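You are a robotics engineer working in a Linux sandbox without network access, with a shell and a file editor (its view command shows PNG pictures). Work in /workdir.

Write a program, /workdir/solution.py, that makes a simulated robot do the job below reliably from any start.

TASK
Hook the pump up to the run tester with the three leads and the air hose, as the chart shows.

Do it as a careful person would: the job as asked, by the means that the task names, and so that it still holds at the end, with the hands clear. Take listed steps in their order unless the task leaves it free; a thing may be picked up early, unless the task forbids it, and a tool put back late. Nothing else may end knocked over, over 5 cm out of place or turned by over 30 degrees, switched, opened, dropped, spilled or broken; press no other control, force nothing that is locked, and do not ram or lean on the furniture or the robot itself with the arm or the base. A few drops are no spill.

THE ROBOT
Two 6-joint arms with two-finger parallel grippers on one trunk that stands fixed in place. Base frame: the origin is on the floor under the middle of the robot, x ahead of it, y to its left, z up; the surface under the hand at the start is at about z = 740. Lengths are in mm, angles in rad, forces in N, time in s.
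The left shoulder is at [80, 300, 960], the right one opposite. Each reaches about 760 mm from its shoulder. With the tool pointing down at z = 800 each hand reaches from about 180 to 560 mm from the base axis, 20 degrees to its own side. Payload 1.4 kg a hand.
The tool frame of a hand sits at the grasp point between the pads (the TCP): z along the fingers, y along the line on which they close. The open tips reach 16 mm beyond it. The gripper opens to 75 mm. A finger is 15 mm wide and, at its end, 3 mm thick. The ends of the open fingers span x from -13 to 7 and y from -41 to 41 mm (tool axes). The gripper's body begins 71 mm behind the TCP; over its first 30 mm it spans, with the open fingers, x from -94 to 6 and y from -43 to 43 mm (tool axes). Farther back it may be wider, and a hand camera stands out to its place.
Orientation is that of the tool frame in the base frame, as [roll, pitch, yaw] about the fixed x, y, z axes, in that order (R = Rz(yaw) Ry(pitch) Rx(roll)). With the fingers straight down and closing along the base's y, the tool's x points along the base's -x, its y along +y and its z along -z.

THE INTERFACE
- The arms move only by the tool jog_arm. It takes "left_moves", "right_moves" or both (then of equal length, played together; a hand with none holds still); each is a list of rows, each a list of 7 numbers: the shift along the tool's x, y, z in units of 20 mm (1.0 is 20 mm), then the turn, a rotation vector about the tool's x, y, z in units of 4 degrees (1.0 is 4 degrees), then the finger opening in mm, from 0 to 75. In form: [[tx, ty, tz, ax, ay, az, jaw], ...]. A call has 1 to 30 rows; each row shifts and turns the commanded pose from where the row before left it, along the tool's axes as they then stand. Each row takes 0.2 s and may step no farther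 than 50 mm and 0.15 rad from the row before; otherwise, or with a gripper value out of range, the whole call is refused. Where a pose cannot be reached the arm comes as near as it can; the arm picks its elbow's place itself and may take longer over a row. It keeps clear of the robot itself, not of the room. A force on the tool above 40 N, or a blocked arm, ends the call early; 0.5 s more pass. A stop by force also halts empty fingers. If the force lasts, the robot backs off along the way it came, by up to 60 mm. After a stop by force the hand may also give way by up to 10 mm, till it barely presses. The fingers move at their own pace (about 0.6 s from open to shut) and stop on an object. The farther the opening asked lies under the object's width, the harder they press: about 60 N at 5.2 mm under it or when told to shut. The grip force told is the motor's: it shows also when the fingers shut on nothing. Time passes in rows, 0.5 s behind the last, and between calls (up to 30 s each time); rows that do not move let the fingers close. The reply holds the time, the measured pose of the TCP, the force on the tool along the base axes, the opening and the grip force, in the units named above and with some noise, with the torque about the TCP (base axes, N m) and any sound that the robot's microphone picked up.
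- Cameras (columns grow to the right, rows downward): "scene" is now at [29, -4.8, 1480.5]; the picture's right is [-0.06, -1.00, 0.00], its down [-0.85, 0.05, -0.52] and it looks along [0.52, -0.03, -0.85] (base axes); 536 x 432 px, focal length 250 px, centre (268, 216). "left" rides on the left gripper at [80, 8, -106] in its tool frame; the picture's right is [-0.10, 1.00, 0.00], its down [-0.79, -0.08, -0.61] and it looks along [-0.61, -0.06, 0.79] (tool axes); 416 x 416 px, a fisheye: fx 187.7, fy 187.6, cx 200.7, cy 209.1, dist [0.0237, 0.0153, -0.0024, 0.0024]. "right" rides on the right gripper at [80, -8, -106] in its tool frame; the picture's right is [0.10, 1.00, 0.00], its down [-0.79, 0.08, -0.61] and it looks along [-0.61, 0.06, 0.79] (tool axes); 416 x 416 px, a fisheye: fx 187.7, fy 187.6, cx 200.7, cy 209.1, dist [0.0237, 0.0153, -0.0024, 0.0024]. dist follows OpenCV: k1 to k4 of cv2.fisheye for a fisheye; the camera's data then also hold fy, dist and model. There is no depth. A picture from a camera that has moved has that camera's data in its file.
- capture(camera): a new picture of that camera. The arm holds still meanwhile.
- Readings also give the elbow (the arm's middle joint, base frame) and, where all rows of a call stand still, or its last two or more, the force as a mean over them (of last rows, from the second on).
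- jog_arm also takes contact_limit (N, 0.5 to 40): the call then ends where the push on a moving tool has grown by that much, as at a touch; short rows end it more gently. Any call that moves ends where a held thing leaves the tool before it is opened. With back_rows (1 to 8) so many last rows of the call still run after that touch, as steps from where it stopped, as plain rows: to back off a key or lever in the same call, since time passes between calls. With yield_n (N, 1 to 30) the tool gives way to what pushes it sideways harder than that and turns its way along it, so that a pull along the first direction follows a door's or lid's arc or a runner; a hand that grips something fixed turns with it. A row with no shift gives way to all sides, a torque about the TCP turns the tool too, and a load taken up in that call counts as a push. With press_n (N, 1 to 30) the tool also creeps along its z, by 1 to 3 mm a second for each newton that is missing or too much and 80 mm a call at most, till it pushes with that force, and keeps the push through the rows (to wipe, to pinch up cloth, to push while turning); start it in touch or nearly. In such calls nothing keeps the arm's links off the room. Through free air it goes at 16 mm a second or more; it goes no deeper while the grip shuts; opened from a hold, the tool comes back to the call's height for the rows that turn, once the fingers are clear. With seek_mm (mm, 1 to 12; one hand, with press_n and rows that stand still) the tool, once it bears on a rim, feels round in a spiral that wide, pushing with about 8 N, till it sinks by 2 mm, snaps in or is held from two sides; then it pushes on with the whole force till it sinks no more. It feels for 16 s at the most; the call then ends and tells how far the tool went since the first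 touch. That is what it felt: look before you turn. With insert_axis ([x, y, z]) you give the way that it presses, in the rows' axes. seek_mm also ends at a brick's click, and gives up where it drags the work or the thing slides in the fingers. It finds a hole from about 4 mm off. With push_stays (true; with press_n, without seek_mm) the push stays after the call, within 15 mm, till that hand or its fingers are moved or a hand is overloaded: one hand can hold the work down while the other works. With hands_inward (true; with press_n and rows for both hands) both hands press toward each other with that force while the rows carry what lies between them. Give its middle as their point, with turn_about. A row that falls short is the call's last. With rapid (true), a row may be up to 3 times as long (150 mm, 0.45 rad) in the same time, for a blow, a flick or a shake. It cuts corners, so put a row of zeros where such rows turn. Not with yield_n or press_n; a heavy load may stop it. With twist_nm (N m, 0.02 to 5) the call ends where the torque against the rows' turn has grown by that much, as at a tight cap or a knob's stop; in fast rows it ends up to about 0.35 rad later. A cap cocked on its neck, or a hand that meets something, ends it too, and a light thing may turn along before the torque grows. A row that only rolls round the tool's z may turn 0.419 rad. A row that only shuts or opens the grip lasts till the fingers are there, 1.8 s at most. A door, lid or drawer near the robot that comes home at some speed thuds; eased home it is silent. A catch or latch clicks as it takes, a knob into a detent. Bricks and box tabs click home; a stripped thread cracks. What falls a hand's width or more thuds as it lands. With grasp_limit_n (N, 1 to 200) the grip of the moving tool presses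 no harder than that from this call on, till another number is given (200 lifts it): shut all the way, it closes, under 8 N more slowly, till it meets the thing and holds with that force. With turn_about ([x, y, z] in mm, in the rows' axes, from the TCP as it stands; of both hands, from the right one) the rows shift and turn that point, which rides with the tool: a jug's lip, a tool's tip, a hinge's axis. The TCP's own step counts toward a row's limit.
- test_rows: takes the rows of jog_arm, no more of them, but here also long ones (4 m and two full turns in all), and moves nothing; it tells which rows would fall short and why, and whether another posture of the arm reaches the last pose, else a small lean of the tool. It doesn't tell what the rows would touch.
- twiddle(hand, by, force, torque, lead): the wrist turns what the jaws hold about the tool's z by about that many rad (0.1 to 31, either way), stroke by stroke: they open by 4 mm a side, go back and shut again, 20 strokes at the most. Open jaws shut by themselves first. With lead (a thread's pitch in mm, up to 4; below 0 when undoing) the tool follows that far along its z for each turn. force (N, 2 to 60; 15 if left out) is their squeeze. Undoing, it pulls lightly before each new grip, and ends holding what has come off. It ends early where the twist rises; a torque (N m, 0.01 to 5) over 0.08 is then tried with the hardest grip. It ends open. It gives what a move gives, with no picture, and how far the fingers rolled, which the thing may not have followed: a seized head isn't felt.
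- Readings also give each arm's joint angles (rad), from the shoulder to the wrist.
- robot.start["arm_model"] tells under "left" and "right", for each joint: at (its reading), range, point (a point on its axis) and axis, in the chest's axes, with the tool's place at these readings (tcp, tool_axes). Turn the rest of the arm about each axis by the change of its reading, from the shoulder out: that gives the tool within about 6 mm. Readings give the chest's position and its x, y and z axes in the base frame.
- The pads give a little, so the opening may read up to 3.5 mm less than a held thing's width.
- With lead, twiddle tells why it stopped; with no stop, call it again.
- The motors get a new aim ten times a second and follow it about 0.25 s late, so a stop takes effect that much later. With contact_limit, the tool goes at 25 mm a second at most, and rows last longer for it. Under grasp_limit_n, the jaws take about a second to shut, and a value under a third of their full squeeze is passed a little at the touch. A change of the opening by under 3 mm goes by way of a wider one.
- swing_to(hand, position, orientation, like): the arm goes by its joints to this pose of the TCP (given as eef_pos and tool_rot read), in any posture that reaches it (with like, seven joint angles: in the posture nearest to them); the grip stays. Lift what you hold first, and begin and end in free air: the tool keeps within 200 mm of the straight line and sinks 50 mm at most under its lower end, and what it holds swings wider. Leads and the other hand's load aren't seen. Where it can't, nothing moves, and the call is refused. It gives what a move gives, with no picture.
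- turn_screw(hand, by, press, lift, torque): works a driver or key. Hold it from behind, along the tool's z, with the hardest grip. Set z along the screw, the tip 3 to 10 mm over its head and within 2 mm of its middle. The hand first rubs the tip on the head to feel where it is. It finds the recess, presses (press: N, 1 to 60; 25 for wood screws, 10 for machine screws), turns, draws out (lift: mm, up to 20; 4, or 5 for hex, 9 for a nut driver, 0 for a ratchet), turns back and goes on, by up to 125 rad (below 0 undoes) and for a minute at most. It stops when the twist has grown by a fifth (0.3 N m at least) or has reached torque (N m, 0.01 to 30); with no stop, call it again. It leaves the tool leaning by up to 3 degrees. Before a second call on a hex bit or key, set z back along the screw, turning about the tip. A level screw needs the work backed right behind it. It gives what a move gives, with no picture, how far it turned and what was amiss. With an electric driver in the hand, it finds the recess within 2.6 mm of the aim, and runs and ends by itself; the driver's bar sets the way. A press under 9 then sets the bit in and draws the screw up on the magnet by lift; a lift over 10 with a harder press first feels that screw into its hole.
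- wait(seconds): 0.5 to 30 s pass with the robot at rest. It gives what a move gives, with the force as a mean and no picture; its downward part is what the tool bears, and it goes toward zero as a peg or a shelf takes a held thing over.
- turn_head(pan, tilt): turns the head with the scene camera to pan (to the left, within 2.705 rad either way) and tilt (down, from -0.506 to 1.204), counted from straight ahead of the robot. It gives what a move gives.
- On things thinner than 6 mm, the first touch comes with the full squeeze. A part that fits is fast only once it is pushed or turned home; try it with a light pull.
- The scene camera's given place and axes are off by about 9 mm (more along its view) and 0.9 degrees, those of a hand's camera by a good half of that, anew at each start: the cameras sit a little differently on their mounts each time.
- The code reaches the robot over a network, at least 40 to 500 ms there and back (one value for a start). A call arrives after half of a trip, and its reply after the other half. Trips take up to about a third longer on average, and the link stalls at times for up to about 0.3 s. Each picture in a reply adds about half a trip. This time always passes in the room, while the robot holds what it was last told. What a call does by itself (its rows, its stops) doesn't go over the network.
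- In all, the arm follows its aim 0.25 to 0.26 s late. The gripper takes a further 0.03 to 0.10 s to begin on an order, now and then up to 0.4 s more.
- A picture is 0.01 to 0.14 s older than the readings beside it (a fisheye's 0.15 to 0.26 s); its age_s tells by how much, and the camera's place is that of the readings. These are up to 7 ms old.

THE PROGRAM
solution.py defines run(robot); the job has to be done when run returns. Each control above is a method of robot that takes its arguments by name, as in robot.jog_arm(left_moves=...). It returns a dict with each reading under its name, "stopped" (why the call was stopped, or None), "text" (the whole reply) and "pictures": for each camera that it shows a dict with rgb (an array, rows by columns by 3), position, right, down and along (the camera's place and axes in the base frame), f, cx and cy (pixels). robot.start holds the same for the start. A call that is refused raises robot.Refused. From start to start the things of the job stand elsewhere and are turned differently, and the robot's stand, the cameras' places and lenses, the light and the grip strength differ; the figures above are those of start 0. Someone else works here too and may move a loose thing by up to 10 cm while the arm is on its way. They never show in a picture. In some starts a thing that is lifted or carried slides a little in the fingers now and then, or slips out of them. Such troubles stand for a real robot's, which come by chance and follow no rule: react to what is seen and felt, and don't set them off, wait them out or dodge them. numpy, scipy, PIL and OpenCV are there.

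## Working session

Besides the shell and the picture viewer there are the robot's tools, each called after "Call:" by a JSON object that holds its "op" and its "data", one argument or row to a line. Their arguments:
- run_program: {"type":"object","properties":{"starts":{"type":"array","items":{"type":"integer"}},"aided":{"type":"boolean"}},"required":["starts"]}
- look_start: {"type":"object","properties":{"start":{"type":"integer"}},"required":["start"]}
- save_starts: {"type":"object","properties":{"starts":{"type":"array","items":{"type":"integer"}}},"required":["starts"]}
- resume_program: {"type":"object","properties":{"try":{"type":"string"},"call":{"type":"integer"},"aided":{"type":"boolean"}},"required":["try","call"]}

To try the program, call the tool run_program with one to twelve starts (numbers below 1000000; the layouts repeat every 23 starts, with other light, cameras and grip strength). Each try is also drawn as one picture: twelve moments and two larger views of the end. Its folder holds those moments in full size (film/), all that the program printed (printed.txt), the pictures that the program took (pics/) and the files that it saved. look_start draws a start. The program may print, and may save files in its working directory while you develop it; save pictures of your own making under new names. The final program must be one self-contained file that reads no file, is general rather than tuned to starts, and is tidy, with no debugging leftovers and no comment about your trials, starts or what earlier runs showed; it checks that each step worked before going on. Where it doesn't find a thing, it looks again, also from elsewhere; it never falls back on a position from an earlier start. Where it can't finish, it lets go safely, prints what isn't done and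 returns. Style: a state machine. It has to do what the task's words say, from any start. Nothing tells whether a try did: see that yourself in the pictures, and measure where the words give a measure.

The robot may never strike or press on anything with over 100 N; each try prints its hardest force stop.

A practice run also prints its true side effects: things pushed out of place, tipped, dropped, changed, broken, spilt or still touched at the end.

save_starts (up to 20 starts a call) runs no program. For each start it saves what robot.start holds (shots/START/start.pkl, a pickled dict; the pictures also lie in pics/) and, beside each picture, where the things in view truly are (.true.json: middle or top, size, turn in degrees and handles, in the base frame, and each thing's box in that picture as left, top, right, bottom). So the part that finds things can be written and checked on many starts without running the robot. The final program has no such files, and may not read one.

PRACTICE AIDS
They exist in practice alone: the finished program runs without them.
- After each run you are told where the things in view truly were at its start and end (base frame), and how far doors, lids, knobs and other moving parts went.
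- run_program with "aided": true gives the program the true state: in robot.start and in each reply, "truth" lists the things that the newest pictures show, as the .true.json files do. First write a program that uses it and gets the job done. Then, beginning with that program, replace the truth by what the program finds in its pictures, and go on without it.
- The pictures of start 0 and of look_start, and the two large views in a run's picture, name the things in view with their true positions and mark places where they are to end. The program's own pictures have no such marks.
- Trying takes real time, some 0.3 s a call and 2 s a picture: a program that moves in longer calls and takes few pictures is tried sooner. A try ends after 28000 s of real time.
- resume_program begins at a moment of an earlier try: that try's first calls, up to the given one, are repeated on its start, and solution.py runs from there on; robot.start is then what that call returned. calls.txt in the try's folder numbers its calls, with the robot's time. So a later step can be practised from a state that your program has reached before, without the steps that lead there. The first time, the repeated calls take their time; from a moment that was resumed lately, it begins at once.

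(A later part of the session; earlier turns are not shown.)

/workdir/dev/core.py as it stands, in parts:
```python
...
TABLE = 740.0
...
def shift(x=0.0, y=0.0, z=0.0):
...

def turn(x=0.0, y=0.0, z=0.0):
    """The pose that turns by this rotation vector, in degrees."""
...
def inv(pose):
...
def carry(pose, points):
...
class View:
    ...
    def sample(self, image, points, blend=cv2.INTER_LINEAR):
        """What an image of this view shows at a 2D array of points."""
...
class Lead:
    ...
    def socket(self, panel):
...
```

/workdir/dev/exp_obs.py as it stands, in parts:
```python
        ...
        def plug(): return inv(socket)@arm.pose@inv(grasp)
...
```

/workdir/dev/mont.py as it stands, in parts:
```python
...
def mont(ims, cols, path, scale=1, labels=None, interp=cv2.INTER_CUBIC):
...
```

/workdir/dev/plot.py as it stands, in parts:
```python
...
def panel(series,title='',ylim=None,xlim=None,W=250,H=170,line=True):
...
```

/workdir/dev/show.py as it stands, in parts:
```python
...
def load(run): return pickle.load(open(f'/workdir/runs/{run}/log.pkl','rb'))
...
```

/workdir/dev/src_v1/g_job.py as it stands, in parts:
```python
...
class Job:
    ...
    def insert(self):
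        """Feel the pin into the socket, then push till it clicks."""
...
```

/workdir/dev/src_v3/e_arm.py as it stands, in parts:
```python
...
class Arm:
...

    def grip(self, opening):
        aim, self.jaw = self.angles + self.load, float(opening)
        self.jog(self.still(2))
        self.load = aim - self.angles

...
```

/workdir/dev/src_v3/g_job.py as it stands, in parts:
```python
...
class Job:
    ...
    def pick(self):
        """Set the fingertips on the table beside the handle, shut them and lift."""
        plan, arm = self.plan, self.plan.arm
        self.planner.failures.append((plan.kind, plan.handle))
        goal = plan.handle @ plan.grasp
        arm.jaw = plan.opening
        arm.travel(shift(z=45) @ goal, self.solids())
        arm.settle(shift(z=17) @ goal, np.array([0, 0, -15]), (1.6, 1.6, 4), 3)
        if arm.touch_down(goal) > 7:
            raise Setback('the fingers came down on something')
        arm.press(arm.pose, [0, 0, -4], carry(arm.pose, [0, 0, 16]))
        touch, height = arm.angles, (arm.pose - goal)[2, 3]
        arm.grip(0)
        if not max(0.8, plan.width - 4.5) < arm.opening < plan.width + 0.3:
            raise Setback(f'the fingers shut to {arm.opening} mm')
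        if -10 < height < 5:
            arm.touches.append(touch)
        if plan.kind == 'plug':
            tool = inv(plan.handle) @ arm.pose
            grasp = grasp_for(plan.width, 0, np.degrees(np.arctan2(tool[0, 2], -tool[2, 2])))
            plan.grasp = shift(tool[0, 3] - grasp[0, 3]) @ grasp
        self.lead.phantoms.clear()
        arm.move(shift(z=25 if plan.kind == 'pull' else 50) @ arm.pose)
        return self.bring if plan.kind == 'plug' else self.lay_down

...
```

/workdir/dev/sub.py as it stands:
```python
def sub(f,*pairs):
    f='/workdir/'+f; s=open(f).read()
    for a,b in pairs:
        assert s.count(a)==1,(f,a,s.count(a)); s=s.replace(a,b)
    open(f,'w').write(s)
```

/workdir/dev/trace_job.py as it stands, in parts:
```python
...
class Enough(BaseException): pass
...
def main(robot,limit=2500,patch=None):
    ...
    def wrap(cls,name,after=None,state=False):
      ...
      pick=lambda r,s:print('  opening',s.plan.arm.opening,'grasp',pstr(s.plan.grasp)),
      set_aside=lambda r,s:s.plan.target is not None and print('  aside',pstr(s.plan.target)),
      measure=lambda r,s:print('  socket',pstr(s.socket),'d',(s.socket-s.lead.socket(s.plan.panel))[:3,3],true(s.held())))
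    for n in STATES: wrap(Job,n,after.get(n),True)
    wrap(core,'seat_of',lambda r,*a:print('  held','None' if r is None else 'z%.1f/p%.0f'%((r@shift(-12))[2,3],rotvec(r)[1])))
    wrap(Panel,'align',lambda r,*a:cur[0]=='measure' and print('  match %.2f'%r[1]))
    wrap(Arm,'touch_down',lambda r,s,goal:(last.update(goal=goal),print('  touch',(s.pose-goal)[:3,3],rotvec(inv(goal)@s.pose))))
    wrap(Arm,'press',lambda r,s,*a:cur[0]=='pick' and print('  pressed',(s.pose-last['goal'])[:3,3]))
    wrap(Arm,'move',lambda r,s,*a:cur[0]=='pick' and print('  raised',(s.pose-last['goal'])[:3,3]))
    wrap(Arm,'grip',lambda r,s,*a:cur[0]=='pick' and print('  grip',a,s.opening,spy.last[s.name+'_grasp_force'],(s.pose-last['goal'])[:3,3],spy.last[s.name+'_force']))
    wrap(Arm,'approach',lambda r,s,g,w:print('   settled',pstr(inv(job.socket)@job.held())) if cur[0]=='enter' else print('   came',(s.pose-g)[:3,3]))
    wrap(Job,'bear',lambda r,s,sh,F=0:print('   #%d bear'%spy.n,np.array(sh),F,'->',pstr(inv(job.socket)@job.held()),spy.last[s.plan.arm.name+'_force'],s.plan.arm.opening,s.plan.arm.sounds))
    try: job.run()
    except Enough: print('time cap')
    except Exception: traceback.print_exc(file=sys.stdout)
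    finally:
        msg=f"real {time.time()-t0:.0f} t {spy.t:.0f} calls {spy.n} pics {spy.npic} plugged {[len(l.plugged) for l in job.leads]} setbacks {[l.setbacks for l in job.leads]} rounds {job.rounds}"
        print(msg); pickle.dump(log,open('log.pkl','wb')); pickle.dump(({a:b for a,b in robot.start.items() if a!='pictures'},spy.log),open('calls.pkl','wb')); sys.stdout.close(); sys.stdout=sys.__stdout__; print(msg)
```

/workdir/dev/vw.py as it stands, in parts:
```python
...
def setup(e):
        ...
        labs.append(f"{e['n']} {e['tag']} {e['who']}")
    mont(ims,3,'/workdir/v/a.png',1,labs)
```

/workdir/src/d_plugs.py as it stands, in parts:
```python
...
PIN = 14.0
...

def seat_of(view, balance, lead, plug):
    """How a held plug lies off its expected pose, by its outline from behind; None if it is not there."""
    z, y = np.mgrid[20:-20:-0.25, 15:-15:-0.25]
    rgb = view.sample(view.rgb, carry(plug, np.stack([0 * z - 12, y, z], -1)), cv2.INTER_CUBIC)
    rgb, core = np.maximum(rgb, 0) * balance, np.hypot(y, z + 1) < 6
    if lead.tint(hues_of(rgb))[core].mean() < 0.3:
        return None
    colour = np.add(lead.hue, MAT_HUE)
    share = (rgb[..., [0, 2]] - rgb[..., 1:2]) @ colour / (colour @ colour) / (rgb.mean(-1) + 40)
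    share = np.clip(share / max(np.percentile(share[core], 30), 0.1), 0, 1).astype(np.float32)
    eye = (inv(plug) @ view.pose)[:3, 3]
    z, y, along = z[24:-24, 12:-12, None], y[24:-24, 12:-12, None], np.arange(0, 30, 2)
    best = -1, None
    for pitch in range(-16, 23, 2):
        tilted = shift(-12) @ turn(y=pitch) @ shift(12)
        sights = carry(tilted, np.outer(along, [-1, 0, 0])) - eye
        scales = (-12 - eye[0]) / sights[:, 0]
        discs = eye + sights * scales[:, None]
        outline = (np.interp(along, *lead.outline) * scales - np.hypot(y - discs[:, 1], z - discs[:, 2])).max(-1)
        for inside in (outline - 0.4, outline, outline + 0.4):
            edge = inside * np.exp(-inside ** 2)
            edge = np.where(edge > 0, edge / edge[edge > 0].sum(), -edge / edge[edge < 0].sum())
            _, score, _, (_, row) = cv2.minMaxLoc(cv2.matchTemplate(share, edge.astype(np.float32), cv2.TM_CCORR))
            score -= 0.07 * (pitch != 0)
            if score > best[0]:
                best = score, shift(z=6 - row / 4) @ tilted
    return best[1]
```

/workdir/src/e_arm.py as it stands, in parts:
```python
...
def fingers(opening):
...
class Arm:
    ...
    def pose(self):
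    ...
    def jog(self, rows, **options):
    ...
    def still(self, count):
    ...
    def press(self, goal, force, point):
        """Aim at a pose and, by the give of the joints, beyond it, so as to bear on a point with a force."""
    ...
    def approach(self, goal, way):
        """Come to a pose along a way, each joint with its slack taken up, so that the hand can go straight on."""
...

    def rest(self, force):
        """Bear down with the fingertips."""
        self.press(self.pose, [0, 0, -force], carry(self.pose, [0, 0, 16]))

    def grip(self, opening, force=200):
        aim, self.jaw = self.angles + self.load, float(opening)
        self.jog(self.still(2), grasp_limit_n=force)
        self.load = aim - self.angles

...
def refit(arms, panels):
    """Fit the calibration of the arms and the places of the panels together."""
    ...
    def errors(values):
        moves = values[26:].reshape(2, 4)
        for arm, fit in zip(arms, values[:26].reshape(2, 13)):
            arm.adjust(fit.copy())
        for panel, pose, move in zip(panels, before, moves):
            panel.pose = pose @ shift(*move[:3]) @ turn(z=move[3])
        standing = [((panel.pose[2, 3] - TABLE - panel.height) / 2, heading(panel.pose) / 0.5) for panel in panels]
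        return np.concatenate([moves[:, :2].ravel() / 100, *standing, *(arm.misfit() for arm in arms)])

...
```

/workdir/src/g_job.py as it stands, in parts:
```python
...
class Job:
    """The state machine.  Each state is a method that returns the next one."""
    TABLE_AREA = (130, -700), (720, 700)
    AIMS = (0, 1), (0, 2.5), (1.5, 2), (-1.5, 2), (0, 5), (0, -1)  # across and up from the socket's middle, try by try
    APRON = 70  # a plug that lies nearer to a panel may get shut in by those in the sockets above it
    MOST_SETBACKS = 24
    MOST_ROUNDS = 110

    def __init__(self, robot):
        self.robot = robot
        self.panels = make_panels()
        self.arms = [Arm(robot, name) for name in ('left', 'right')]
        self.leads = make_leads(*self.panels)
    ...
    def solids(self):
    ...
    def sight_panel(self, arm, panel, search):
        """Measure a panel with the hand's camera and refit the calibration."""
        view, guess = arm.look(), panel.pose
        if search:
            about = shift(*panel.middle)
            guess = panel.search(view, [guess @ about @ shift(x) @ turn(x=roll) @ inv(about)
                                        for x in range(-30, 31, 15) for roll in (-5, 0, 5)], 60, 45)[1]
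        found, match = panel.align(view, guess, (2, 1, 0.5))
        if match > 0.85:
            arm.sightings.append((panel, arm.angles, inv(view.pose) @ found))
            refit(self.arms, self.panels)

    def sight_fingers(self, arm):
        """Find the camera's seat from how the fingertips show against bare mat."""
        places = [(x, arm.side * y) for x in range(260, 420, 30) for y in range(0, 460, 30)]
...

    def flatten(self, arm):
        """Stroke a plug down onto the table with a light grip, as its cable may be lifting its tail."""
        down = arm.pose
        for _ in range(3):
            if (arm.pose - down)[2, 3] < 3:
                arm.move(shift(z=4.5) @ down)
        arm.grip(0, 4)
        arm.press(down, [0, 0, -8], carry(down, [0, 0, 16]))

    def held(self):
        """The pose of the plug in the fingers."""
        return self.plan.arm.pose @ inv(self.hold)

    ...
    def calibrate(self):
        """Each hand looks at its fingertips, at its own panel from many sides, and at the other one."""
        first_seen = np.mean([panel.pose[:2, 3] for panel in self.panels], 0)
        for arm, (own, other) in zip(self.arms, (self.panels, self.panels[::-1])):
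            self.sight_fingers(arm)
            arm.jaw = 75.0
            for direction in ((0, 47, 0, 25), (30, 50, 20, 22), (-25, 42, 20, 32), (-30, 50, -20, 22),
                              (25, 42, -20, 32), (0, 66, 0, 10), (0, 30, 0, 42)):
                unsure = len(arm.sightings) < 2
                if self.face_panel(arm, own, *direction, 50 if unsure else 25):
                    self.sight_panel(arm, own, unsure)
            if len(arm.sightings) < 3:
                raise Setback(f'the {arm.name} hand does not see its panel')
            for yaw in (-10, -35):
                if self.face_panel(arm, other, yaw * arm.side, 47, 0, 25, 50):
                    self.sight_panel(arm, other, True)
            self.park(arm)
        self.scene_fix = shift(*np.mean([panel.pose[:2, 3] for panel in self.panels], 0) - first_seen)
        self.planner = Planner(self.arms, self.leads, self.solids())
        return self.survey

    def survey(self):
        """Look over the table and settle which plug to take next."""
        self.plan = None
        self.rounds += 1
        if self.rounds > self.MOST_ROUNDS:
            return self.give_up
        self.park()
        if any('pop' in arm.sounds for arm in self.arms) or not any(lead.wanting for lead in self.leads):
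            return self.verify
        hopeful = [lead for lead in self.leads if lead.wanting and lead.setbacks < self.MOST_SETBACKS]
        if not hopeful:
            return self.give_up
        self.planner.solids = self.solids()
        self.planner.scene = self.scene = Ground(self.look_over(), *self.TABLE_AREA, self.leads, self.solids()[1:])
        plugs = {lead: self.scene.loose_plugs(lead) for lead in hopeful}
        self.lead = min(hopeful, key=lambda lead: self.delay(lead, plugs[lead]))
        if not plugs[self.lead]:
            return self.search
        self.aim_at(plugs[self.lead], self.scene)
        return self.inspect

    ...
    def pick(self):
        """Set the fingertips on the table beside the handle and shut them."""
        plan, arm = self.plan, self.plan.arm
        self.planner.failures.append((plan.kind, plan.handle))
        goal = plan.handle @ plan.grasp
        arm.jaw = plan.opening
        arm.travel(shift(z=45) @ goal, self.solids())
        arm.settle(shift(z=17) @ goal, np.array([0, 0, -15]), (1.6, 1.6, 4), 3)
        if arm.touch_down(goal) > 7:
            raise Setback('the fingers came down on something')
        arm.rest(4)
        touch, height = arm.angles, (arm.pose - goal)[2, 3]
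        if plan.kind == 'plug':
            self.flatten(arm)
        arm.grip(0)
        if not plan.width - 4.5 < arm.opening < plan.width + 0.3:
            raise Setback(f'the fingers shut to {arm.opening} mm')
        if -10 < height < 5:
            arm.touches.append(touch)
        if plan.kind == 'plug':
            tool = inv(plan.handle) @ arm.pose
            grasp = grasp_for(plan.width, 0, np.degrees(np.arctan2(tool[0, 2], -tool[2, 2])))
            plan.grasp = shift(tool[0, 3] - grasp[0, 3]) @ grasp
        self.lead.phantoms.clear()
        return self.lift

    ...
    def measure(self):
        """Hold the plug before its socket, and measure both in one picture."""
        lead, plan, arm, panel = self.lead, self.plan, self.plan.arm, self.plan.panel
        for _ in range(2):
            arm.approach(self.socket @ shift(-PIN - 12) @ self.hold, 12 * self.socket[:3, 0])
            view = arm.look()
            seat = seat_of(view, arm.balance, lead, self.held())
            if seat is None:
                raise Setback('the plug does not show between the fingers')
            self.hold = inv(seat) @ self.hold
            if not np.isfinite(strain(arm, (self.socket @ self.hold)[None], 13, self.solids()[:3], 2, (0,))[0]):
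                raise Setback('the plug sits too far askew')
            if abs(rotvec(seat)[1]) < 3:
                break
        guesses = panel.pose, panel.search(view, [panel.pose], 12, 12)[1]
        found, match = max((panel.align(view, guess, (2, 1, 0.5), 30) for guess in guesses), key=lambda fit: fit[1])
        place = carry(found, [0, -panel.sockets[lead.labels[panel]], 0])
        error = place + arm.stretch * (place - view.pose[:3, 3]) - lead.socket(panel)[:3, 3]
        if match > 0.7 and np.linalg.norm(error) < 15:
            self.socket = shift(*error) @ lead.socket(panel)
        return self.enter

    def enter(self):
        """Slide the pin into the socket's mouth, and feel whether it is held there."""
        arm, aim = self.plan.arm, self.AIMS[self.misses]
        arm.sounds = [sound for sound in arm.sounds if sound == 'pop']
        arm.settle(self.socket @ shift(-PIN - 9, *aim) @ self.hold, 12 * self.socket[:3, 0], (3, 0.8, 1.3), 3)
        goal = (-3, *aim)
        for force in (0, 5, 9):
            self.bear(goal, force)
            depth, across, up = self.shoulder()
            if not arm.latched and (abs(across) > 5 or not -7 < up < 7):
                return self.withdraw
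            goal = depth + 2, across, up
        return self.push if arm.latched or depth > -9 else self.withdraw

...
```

```bash
cd /workdir; cut -c1-170 runs/025_start10/out.txt | grep -v "stopped in row"
```

```text
== draw_back #0 t=0 real=0 red lead
== find_panels #2 t=3 real=2 red lead
== calibrate #5 t=9 real=12 red lead
  left 9 [ 0.1  1.1  0.2  1.5  1.6 -3.2  8.   1.4 -2.7 -0.2  0.2  0.1  1.1] [521.5 228.2 794.0 | -0.2 0.0 0.0] [0.3 0.3 0.1 0.2 0.3 0.2] misfit 2.4
  right 9 [ 0.4  1.4 -0.1  0.2  0.   3.   4.8 -0.9  1.4 -0.4  0.5 -0.   0.4] [525.3 -62.3 793.7 | 0.1 0.0 0.0] [0.3 0.4 0.1 0.2 0.3 0.3] misfit 3.3
== survey #58 t=115 real=172 red lead
  aim purple lead [468.1 126.7 746.5 | -112.0 0.0 0.0] left
== inspect #59 t=115 real=179 purple lead
  plan move left cost 73 plug [476.3 126.2 746.5 | -108.0 0.0 0.0] open 27.0 lean -20 gx -6.5 -> [394.0 210.0 746.5 | -60.0 0.0 0.0]
   true d [  4.  -10.6  -0.5] z 746.0 yaw -19.0 tilt 90
== pick #62 t=130 real=193 purple lead
   came [2.  4.2 0.4]
   came [-0.3  0.3  0.2]
  touch [-1.3  0.7 -6.1] [-0.1  0.4  0.1]
  pressed [-2.5 -0.2 -7.5]
  grip (0,) 11.6 57.9 [-3.5 -0.1 -9.4] [-1.3, 0.7, 3.0]
  opening 11.6 grasp [-6.5 -5.0 15.5 | -173.6 -19.0 160.9]
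== lift #68 t=146 real=206 purple lead
== lay_down #70 t=149 real=213 purple lead
  touch [ 1.4  0.  -7.9] [-0.2  0.1 -0.3]
== get_clear #73 t=158 real=234 purple lead
== survey #75 t=160 real=240 purple lead
  aim blue lead [481.6 -112.9 746.5 | 56.0 0.0 0.0] right
== inspect #77 t=166 real=252 blue lead
  plan move right cost 74 plug [493.3 -110.7 746.5 | 57.0 0.0 0.0] open 27.0 lean 49 gx -24.1 -> [422.0 0.0 746.5 | 60.0 0.0 0.0]
   true d [ 3.2 -2.2 -0.5] z 746.0 yaw -34.0 tilt 90
== pick #80 t=178 real=266 blue lead
   came [-0.4 -3.6 -1.7]
   came [0.8 1.2 1.1]
  touch [ 1.1  2.3 -7.3] [ 0.3 -0.7 -0.1]
  pressed [-0.2  1.9 -8.3]
  grip (0,) 11.6 58.0 [ -3.7   2.7 -10.2] [0.5, -0.4, 3.2]
  opening 11.6 grasp [-24.1 4.4 13.6 | -160.4 45.9 -153.7]
== lift #86 t=195 real=281 blue lead
== lay_down #88 t=199 real=291 blue lead
  touch [-0.8 -0.5 -7.7] [-0.   0.3 -0. ]
== get_clear #91 t=206 real=312 blue lead
== survey #93 t=209 real=317 blue lead
  aim blue lead [404.7 -32.8 746.5 | 84.0 0.0 0.0] right
== inspect #95 t=215 real=327 blue lead
  plan plug right cost -5 plug [415.6 -34.7 746.5 | 87.0 0.0 0.0] open 28.0 lean 49 gx -24.1 -> NEUTRAL
   true d [ 5.  -1.3 -0.5] z 746.0 yaw -5.0 tilt 90
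== pick #97 t=226 real=339 blue lead
   came [ 2.3 -1.9  0.6]
   came [-1.8  0.9 -1.1]
   came [ 1.6 -0.5  0.9]
  touch [-1.1  0.2 -7.4] [-0.4 -0.1  0.7]
  pressed [-1.6  0.2 -8.4]
  raised [-3.7  1.3 -5. ]
  grip (0, 4) 10.9 19.8 [-2.7  0.5 -5.8] [0.7, -0.1, 0.1]
  pressed [-3.4 -0.8 -8.4]
  grip (0,) 10.8 58.3 [-3.5 -0.6 -8.5] [-1.2, 0.4, 7.3]
  opening 10.8 grasp [-24.9 0.0 9.4 | 180.0 47.9 180.0]
== lift #107 t=249 real=364 blue lead
== bring #109 t=252 real=373 blue lead
== measure #110 t=257 real=385 blue lead
   came [-0.9  2.5 -1.7]
  held z-3.0/p0
  match 0.98
  match 0.98
  socket [521.9 -133.6 793.9 | 0.1 0.0 0.0] d [-3.5  0.7  0.2] true d [ 8.5 -6.1  8.4] z 797.0 yaw -90.0 tilt 90
== enter #112 t=260 real=396 blue lead
   settled [-24.0 -0.2 1.3 | -0.2 -0.0 0.3]
   #114 bear [-3  0  1] 0 -> [-8.8 -0.3 -0.4 | 0.5 0.9 -0.7] [-4.5, 0.3, 1.9] 10.8 []
   #115 bear [-6.8 -0.3 -0.4] 5 -> [-6.3 -0.8 0.9 | 0.4 0.4 -0.2] [-3.9, 0.7, -1.3] 10.8 []
   #116 bear [-4.3 -0.8  0.9] 9 -> [-2.3 -1.5 1.2 | 0.1 -0.2 -0.0] [-8.3, -0.1, -2.0] 10.8 []
== push #116 t=269 real=414 blue lead
   < 117 jog_arm {} ['heard: snap']
   #117 bear [-0.3 -1.5  1.2] 12 -> [2.9 -1.8 1.3 | -0.0 -0.8 -0.0] [-12.8, -0.7, 1.1] 10.8 ['snap']
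   #118 bear [-2.1 -0.8  0.6] 0 -> [1.2 -1.6 -0.7 | 0.1 -0.0 -0.0] [-1.2, 0.3, 1.0] 10.8 ['snap']
== release #118 t=272 real=419 blue lead
time cap
real 422 t 275 calls 120 pics 32 plugged [0, 1, 0, 0] setbacks [0, 0, 0, 0] rounds 3
```

```bash
cd /workdir; python3 - <<'E'
import pickle,numpy as np
st,L=pickle.load(open('runs/025_start10/calls.pkl','rb'))
for i,(k,kw,r) in enumerate(L):
    if 100<=i<110 and k=='jog_arm': print(i+1,k,len(kw.get('right_moves',[])),{a:b for a,b in kw.items() if 'moves' not in a},r.get('t'),r.get('right_eef_pos'),r.get('right_force'),r.get('right_opening'),r.get('right_grasp_force'))
E
python3 - <<'E'
import re,glob
# tilt at inspect vs at first measure, run 024
for f in sorted(glob.glob('/workdir/runs/024_*/out.txt')):
    s=open(f).read(); out=[]
    for m in re.finditer(r'plan plug.*\n.*tilt (\d+)(?:(?!== survey)[\s\S])*?socket.*tilt (\d+)((?:(?!== survey)[\s\S])*)',s):
        if abs(int(m[1])-90)>2 or abs(int(m[2])-90)>2: out.append((m[1],m[2],m[3].count('== withdraw'),'OK' if 'release' in m[3] else 'no'))
    print(f.split('/')[-2],out)
E
```

```text
101 jog_arm 12 {} 239.2 [423.7, -59.3, 783.8] [-0.2, -0.5, 0.6] 27.2 0.0
102 jog_arm 9 {'contact_limit': 7} 241.9 [421.6, -58.4, 758.4] [-0.9, -0.6, -0.1] 27.2 0.0
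103 jog_arm 3 {} 243.2 [421.1, -58.4, 757.4] [-0.5, -1.9, 7.3] 27.2 0.0
104 jog_arm 3 {} 244.4 [418.9, -57.3, 760.8] [2.1, 0.5, -1.7] 27.2 0.1
105 jog_arm 2 {'grasp_limit_n': 4} 246.4 [419.9, -58.1, 760.0] [0.7, -0.1, 0.1] 10.9 19.8
106 jog_arm 5 {} 248.0 [420.4, -61.0, 757.4] [-0.3, -1.2, 8.5] 10.9 20.2
107 jog_arm 2 {'grasp_limit_n': 200} 249.0 [420.3, -60.8, 757.3] [-1.2, 0.4, 7.3] 10.8 58.3
108 jog_arm 5 {} 250.6 [416.7, -82.5, 762.8] [1.4, 0.4, -1.5] 10.8 58.0
109 jog_arm 5 {} 252.2 [414.5, -84.5, 806.1] [0.3, -0.3, -1.2] 10.8 58.1
110 jog_arm 22 {} 257.3 [457.8, -140.6, 854.6] [-1.7, -1.6, 1.2] 10.8 57.8
024_start0 [('72', '92', 1, 'OK')]
024_start10 [('94', '93', 0, 'OK')]
024_start11 []
024_start13 [('94', '94', 0, 'OK'), ('91', '93', 0, 'OK'), ('82', '85', 6, 'no')]
024_start19 [('90', '99', 6, 'no'), ('98', '98', 2, 'OK'), ('87', '89', 0, 'OK'), ('78', '85', 1, 'OK'), ('95', '94', 0, 'OK')]
024_start2 []
024_start3 [('87', '85', 0, 'OK')]
024_start5 [('71', '73', 6, 'no'), ('88', '87', 0, 'OK')]
024_start6 [('75', '80', 6, 'no')]
024_start7 [('63', '88', 0, 'OK'), ('72', '81', 6, 'no'), ('82', '83', 6, 'no')]
024_start8 [('72', '73', 6, 'no'), ('74', '89', 0, 'OK')]
024_start9 []
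```

```bash
cd /workdir/dev; python3 - <<'E'
from sub import sub
sub('src/e_arm.py',("""    def grip(self, opening, force=200):
        aim, self.jaw = self.angles + self.load, float(opening)
        self.jog(self.still(2), grasp_limit_n=force)
""","""    def grip(self, opening):
        aim, self.jaw = self.angles + self.load, float(opening)
        self.jog(self.still(2))
"""))
sub('src/g_job.py',("        arm.grip(0, 4)\n","        arm.grip(self.plan.width - 0.7)\n"),
("        refit(self.arms, self.panels)\n        return self.survey\n\n    def set_aside","        return self.survey\n\n    def set_aside"),
("        self.planner.solids = self.solids()\n        self.planner.scene","        refit(self.arms, self.panels)\n        self.planner.solids = self.solids()\n        self.planner.scene"))
sub('src/e_arm.py',("(panel.pose[2, 3] - TABLE - panel.height) / 2,","panel.pose[2, 3] - TABLE - panel.height,"))
E
./mk.sh 330
```

```text
(no output)
```

Call:
{"op": "run_program", "data": {
  "starts": [8,1],
  "aided": true
}}

```text
start 8: the program ran to its end; ended at 330 s after 145 calls; force stops 0; side effects: none; picture: runs/026_start8/film.png
truly, at the start (base frame, mm): red test lead middle [318.0, 233.0, 743.0]; red plug middle [365.0, 98.0, 746.0], turned 28.0 degrees; red plug middle [404.0, 118.0, 746.0], turned 28.0 degrees; blue test lead middle [338.0, -288.0, 743.0]; blue plug middle [237.0, -187.0, 746.0], turned 36.0 degrees; blue plug middle [272.0, -161.0, 746.0], turned 36.0 degrees; purple test lead middle [391.0, 395.0, 743.0]; purple plug middle [372.0, 253.0, 746.0], turned 1.0 degrees; purple plug middle [416.0, 254.0, 746.0], turned 1.0 degrees; yellow air hose middle [438.0, -213.0, 744.0]; hose plug middle [349.0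, -102.0, 747.0], turned 30.0 degrees; hose plug middle [387.0, -80.0, 747.0], turned 30.0 degrees; finished twin pump middle [537.0, 172.0, 859.0], turned -90.0 degrees
truly, at the end (base frame, mm): red test lead middle [363.0, 60.0, 772.0]; red plug middle [469.0, -104.0, 802.0], turned 90.0 degrees; red plug middle [470.0, 222.0, 802.0], turned 91.0 degrees; blue test lead middle [338.0, -288.0, 743.0]; blue plug middle [237.0, -187.0, 746.0], turned 36.0 degrees; blue plug middle [272.0, -161.0, 746.0], turned 36.0 degrees; purple test lead middle [322.0, 203.0, 755.0]; purple plug middle [469.0, 166.0, 802.0], turned 91.0 degrees; yellow air hose middle [438.0, -213.0, 744.0]; hose plug middle [349.0, -102.0, 747.0], turned 30.0 degrees; hose plug middle [387.0, -80.0, 747.0], turned 30.0 degrees; finished twin pump middle [538.0, 172.0, 859.0], turned -90.0 degrees; hook-up chart middle [738.0, 167.0, 948.0], turned -90.0 degrees
real 559 t 330 calls 145 pics 34 plugged [2, 0, 1, 0] setbacks [0, 0, 0, 0] rounds 3

start 1: the program ran to its end; ended at 346 s after 144 calls; force stops 0; side effects: none; picture: runs/026_start1/film.png
truly, at the start (base frame, mm): red test lead middle [458.0, 363.0, 743.0]; red plug middle [410.0, 228.0, 746.0], turned -11.0 degrees; red plug middle [453.0, 220.0, 746.0], turned -11.0 degrees; blue test lead middle [412.0, -260.0, 743.0]; blue plug middle [344.0, -134.0, 746.0], turned 19.0 degrees; blue plug middle [386.0, -120.0, 746.0], turned 19.0 degrees; purple test lead middle [467.0, 535.0, 743.0]; purple plug middle [459.0, 392.0, 746.0], turned 1.0 degrees; purple plug middle [503.0, 396.0, 746.0], turned 6.0 degrees; yellow air hose middle [382.0, -113.0, 745.0]; hose plug middle [331.0, 21.0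, 747.0], turned 12.0 degrees; hose plug middle [374.0, 30.0, 747.0], turned 12.0 degrees; finished twin pump middle [587.0, 272.0, 859.0], turned -90.0 degrees; hook-up chart middle [788.0, 231.0, 948.0], turned -90.0 degrees
truly, at the end (base frame, mm): red test lead middle [345.0, 318.0, 744.0]; red plug middle [385.0, 206.0, 746.0], turned 2.0 degrees; red plug middle [345.0, 162.0, 746.0], turned 8.0 degrees; blue test lead middle [412.0, -260.0, 743.0]; blue plug middle [344.0, -134.0, 746.0], turned 19.0 degrees; blue plug middle [386.0, -120.0, 746.0], turned 19.0 degrees; purple test lead middle [394.0, 295.0, 757.0]; purple plug middle [426.0, 450.0, 747.0], turned 138.0 degrees; purple plug middle [519.0, 266.0, 802.0], turned 90.0 degrees; yellow air hose middle [382.0, -112.0, 745.0]; hose plug middle [331.0, 21.0, 747.0], turned 12.0 degrees; hose plug middle [374.0, 31.0, 747.0], turned 12.0 degrees; finished twin pump middle [588.0, 272.0, 859.0], turned -90.0 degrees; head gasket middle [455.0, -770.0, 758.0], turned -90.0 degrees; hook-up chart middle [788.0, 231.0, 948.0], turned -90.0 degrees
real 553 t 345 calls 144 pics 33 plugged [0, 0, 1, 0] setbacks [0, 0, 0, 0] rounds 4
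```

```bash
cd /workdir; python3 dev/brief.py 026; for r in runs/026*; do grep -A12 "plan plug" $r/out.txt | grep "true d\|pressed\|raised\|grip\|touch " | cut -c1-120; grep "held\|socket\|misfit" $r/out.txt | cut -c1-150; done
```

```text
##### 026_start1
#54 red move L67 (461,205,-101) l0>(394,140,-60) o11
#70 purp move L92 (515,375,-88) l20>(450,210,60) o11
#86 purp plug L-9 (447,210,43)>Z2 o11 miss0(2,0,-2) OK18
#128 purp move L41 (383,382,112) l0>(450,455,30) o11 !! time cap !! real 553 t 345 calls 144 pics 33 plugged [0, 0, 1, 0] setbacks [0, 0, 0, 0] rounds 4
##### 026_start8
#57 purp plug L1 (425,234,-91)>Z2 o11 OK12
#86 red plug L-7 (415,98,-63)>U1 o10 OK12
#115 red plug L2 (376,80,-64)>LINE o11 OK12 !! time cap !! real 559 t 330 calls 145 pics 34 plugged [2, 0, 1, 0] setbacks [0, 0, 0, 0] rounds 3
   true d [-9.4  5.2 -0.5] z 746.0 yaw 132.0 tilt 90
  touch [-0.1  1.3 -1. ] [-0.3 -0.8  0.4]
  pressed [-0.4  1.3 -1.7]
  raised [0.  1.7 0.7]
  raised [-0.7  2.5  3.8]
  grip (12.3,) 12.2 0.6 [-1.3  2.6  4. ] [0.3, -0.7, 0.1]
  pressed [-6.7 -0.2 -1.7]
  grip (0,) 10.9 52.9 [-6.4 -1.1 -1.7] [-0.9, -0.6, 9.5]
  left 9 [ 0.4 -0.9  1.  -3.7 -0.8  3.5  2.9 -3.9  5.2 -0.4  0.1  0.4  0.5] [538.3 312.8 800.0 | -0.9 0.0 0.0] [0.1 0.4 0.  0.1 0.3 0.1] misfit 3.2
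  right 7 [-1.8  1.1 -1.   0.9 -1.1 -0.1  1.8 -2.   3.9 -0.1  0.5 -0.3  0.5] [536.3 24.7 801.0 | -0.8 0.0 0.0] [0.7 0.1 0.4 0.2 0.5 0.5] misfit 3.7
  held z-3.2/p0
  socket [536.2 257.1 800.6 | -0.9 0.0 0.0] d [-1.4  0.2  0.5] true d [-15.1   8.6   3.4] z 799.0 yaw 89.0 tilt 90
  held z0.5/p0
  socket [536.8 256.7 800.6 | -0.9 0.0 0.0] d [-0.8 -0.1  0.5] true d [-15.5   8.    2.9] z 808.0 yaw 90.0 tilt 90
   true d [-9.2  7.3 -0.5] z 746.0 yaw 1.0 tilt 90
  touch [-0.7 -0.2 -3.2] [ 0.4  0.1 -0.4]
  pressed [-0.6 -0.1 -3.9]
  raised [-1.6 -0.8 -1.1]
  raised [-0.9 -0.3  1.2]
  grip (12.3,) 12.3 0.1 [-1.   0.1  1. ] [1.3, -0.5, -0.3]
  pressed [-0.8  3.9 -4.1]
   true d [-6.   8.4 -0.5] z 746.0 yaw 28.0 tilt 90
  touch [ 1.  -0.2 -2.3] [-0.1 -0.8  0.1]
  pressed [ 0.6  0.3 -2.8]
  raised [-0.6 -0.3 -0.5]
  raised [-1.2  0.   1.3]
  grip (12.3,) 12.7 0.1 [-0.1 -0.1  1.9] [0.7, -0.9, -1.1]
  pressed [-3.2  4.1 -3.1]
  grip (0,) 10.4 60.3 [-3.2  4.3 -3.1] [-0.7, 0.5, 10.0]
   true d [-5.4  6.4 -0.5] z 746.0 yaw 28.0 tilt 90
  touch [-0.3 -0.8 -1.3] [ 0.2 -0.4 -0.2]
  pressed [-0.7 -0.3 -1.8]
  raised [-1.8  0.1  0.1]
  raised [ 1.7 -0.7  3.6]
  grip (12.3,) 12.9 0.1 [ 1.  -1.1  4.3] [0.2, -1.2, -0.4]
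  pressed [-4.5  4.6 -2.1]
  grip (0,) 10.8 60.0 [-4.9  4.4 -2. ] [1.0, -0.8, 6.7]
  left 9 [ 1.2  0.2  0.  -2.9 -0.8  2.3 -0.1 -0.1 -0.4  0.1  0.4  0.2  0.2] [487.2 209.3 799.4 | -1.7 0.0 0.0] [0.1 0.4 0.1 0.2 0.2 0.2] misfit 3.9
  right 9 [-1.4  1.7 -1.3  2.6  1.6  0.8  1.  -0.4  2.2 -0.7  0.3  0.1  0.1] [480.6 -81.2 800.3 | -1.5 0.0 0.0] [0.4 0.3 0.2 0.2 0.3 0.2] misfit 2.6
  held z-0.8/p0
  socket [484.2 152.1 798.4 | -1.7 0.0 0.0] d [-1.4 -1.3 -1. ] true d [-6.1 12.3  4.3] z 806.0 yaw 94.0 tilt 92
  held z-1.8/p0
  socket [486.2 208.9 798.6 | -1.7 0.0 0.0] d [-0.5 -0.9 -1.5] true d [-8.1 11.8  3.2] z 802.0 yaw 90.0 tilt 91
  held z-1.0/p0
  socket [479.9 -118.3 804.6 | -1.5 0.0 0.0] d [ 0.4 -2.   3.1] true d [ 0.6 13.2 -2.1] z 797.0 yaw 91.0 tilt 90
```

```bash
cd /workdir/dev; cat > t53.py <<'E'
import sys,glob; sys.path.insert(0,'/workdir/dev')
from vw import *
S=[]
for run in sorted(r.split('/')[-1] for p in ('019','020','024','025','026') for r in glob.glob(f'/workdir/runs/{p}_*')):
    try: L=load(run)
    except Exception as ex: print(run,ex); continue
    seen=set()
    for e in L:
        if e['tag']!='measure': continue
        key=(e['lead'],e['plan']['panel'],e['who'],tuple(e['plan']['handle'][:2,3].round()))
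        if key in seen: continue
        seen.add(key)
        v,P,leads,sol,lead=setup(e); a=e['arms'][e['who']=='right']; H=a['pose']@inv(e['plan']['grasp'])
        name=e['lead'].split()[0].replace('air','hose'); T=[t for t in e['truth'] if t['name']==name+' plug']
        if not T: continue
        t=min(T,key=lambda t:np.linalg.norm(np.array(t['centre'])-H[:3,3]))
        if np.linalg.norm(np.array(t['centre'])-H[:3,3])>40: continue
        z,y=np.mgrid[20:-20:-0.25,15:-15:-0.25]
        rgb=np.maximum(v.sample(v.rgb,carry(H,np.stack([0*z-12,y,z],-1)),cv2.INTER_CUBIC),0)*a['balance']
        S.append(dict(run=run,n=e['n'],rgb=rgb,lead=leads.index(lead),eye=(inv(H)@v.pose)[:3,3],pitch=90-t['tilt']-np.degrees(np.arcsin(-H[2,0]))))
pickle.dump(S,open('held2.pkl','wb')); print(len(S),np.median([s['eye'] for s in S],0))
S.sort(key=lambda s:-s['pitch']); S=S[:24]+S[40:100:5]+S[-12:]
mont([(255*(np.clip(s['rgb'][20:-20],0,255)/255)**0.55).astype('u1')[...,::-1] for s in S],12,'/workdir/v/a.png',1,['%.0f'%s['pitch'] for s in S])
E
python3 t53.py
```

```text
020_start4 [Errno 2] No such file or directory: '/workdir/runs/020_start4/log.pkl'
020_start5 [Errno 2] No such file or directory: '/workdir/runs/020_start5/log.pkl'
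020_start6 [Errno 2] No such file or directory: '/workdir/runs/020_start6/log.pkl'
151 [-159.7    7.8   16.9]
```

View /workdir/v/a.png

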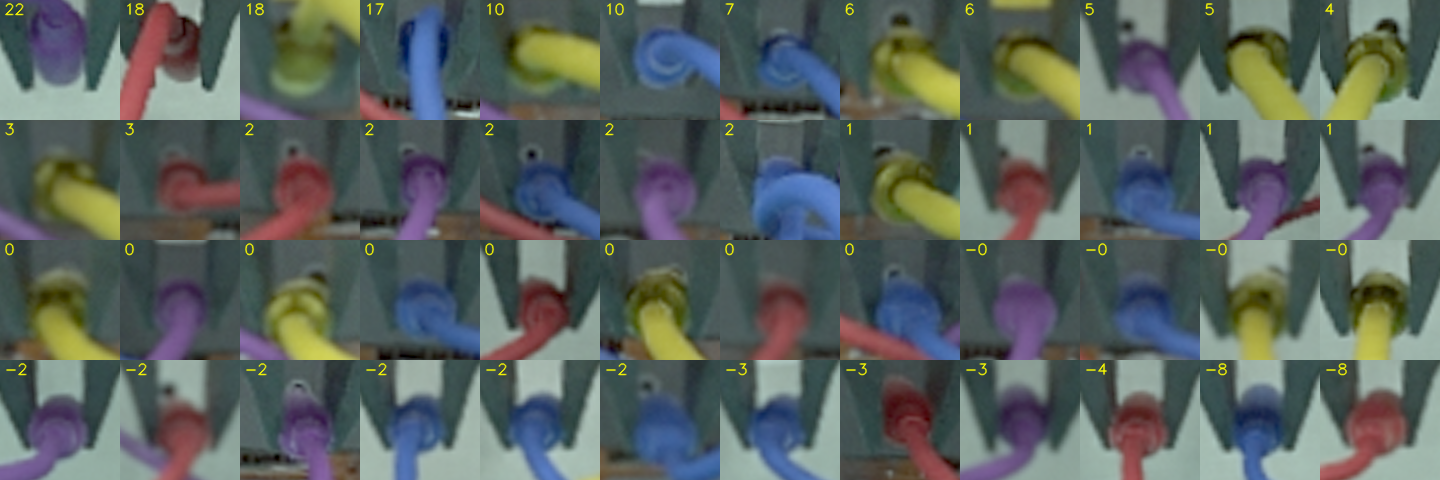

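```bash
cd /workdir/dev; python3 - <<'E'
from sub import sub
import re
s=open('../src/g_job.py').read()
a=s.index("    def flatten(self, arm):"); b=s.index("    def held(self):")
open('../src/g_job.py','w').write(s[:a]+s[b:])
sub('src/g_job.py',("""        if plan.kind == 'plug':
            self.flatten(arm)
""",""),
("        arm.rest(4)\n","        arm.press(arm.pose, [0, 0, -4], carry(arm.pose, [0, 0, 16]))\n"),
("""    AIMS = (0, 1), (0, 2.5), (1.5, 2), (-1.5, 2), (0, 5), (0, -1)  # across and up from the socket's middle, try by try
""","""    # Try by try: across and up from the socket's middle, and how far the plug is taken to dip in the fingers.
    AIMS = (0, 1, 0), (0, 2.5, 0), (0, 1, 6), (0, 1, 12), (0, 1, 18), (1.5, 2, 0), (-1.5, 2, 0), (0, 0, -6)
"""),
("""        for _ in range(2):
            arm.approach(self.socket @ shift(-PIN - 12)""","""        self.hold = inv(dip(self.AIMS[self.misses][2])) @ plan.grasp
        for _ in range(2):
            arm.approach(self.socket @ shift(-PIN - 12)"""),
("self.plan.arm, self.AIMS[self.misses]\n","self.plan.arm, self.AIMS[self.misses][:2]\n"))
sub('src/e_arm.py',("""    def rest(self, force):
        \"\"\"Bear down with the fingertips.\"\"\"
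        self.press(self.pose, [0, 0, -force], carry(self.pose, [0, 0, 16]))

""",""))
sub('src/d_plugs.py',("""        tilted = shift(-12) @ turn(y=pitch) @ shift(12)
        sights = carry(tilted,""","""        sights = carry(dip(pitch),"""),("shift(z=6 - row / 4) @ tilted","shift(z=6 - row / 4) @ dip(pitch)"),
("def seat_of(","""def dip(pitch):
    \"\"\"The pose that turns a plug pin down about its middle.\"\"\"
    return shift(-12) @ turn(y=pitch) @ shift(12)


def seat_of("""))
sub('dev/trace_job.py',("""    wrap(Arm,'move',lambda r,s,*a:cur[0]=='pick' and print('  raised',(s.pose-last['goal'])[:3,3]))
""",""))
E
./mk.sh 2400
```

```text
(no output)
```

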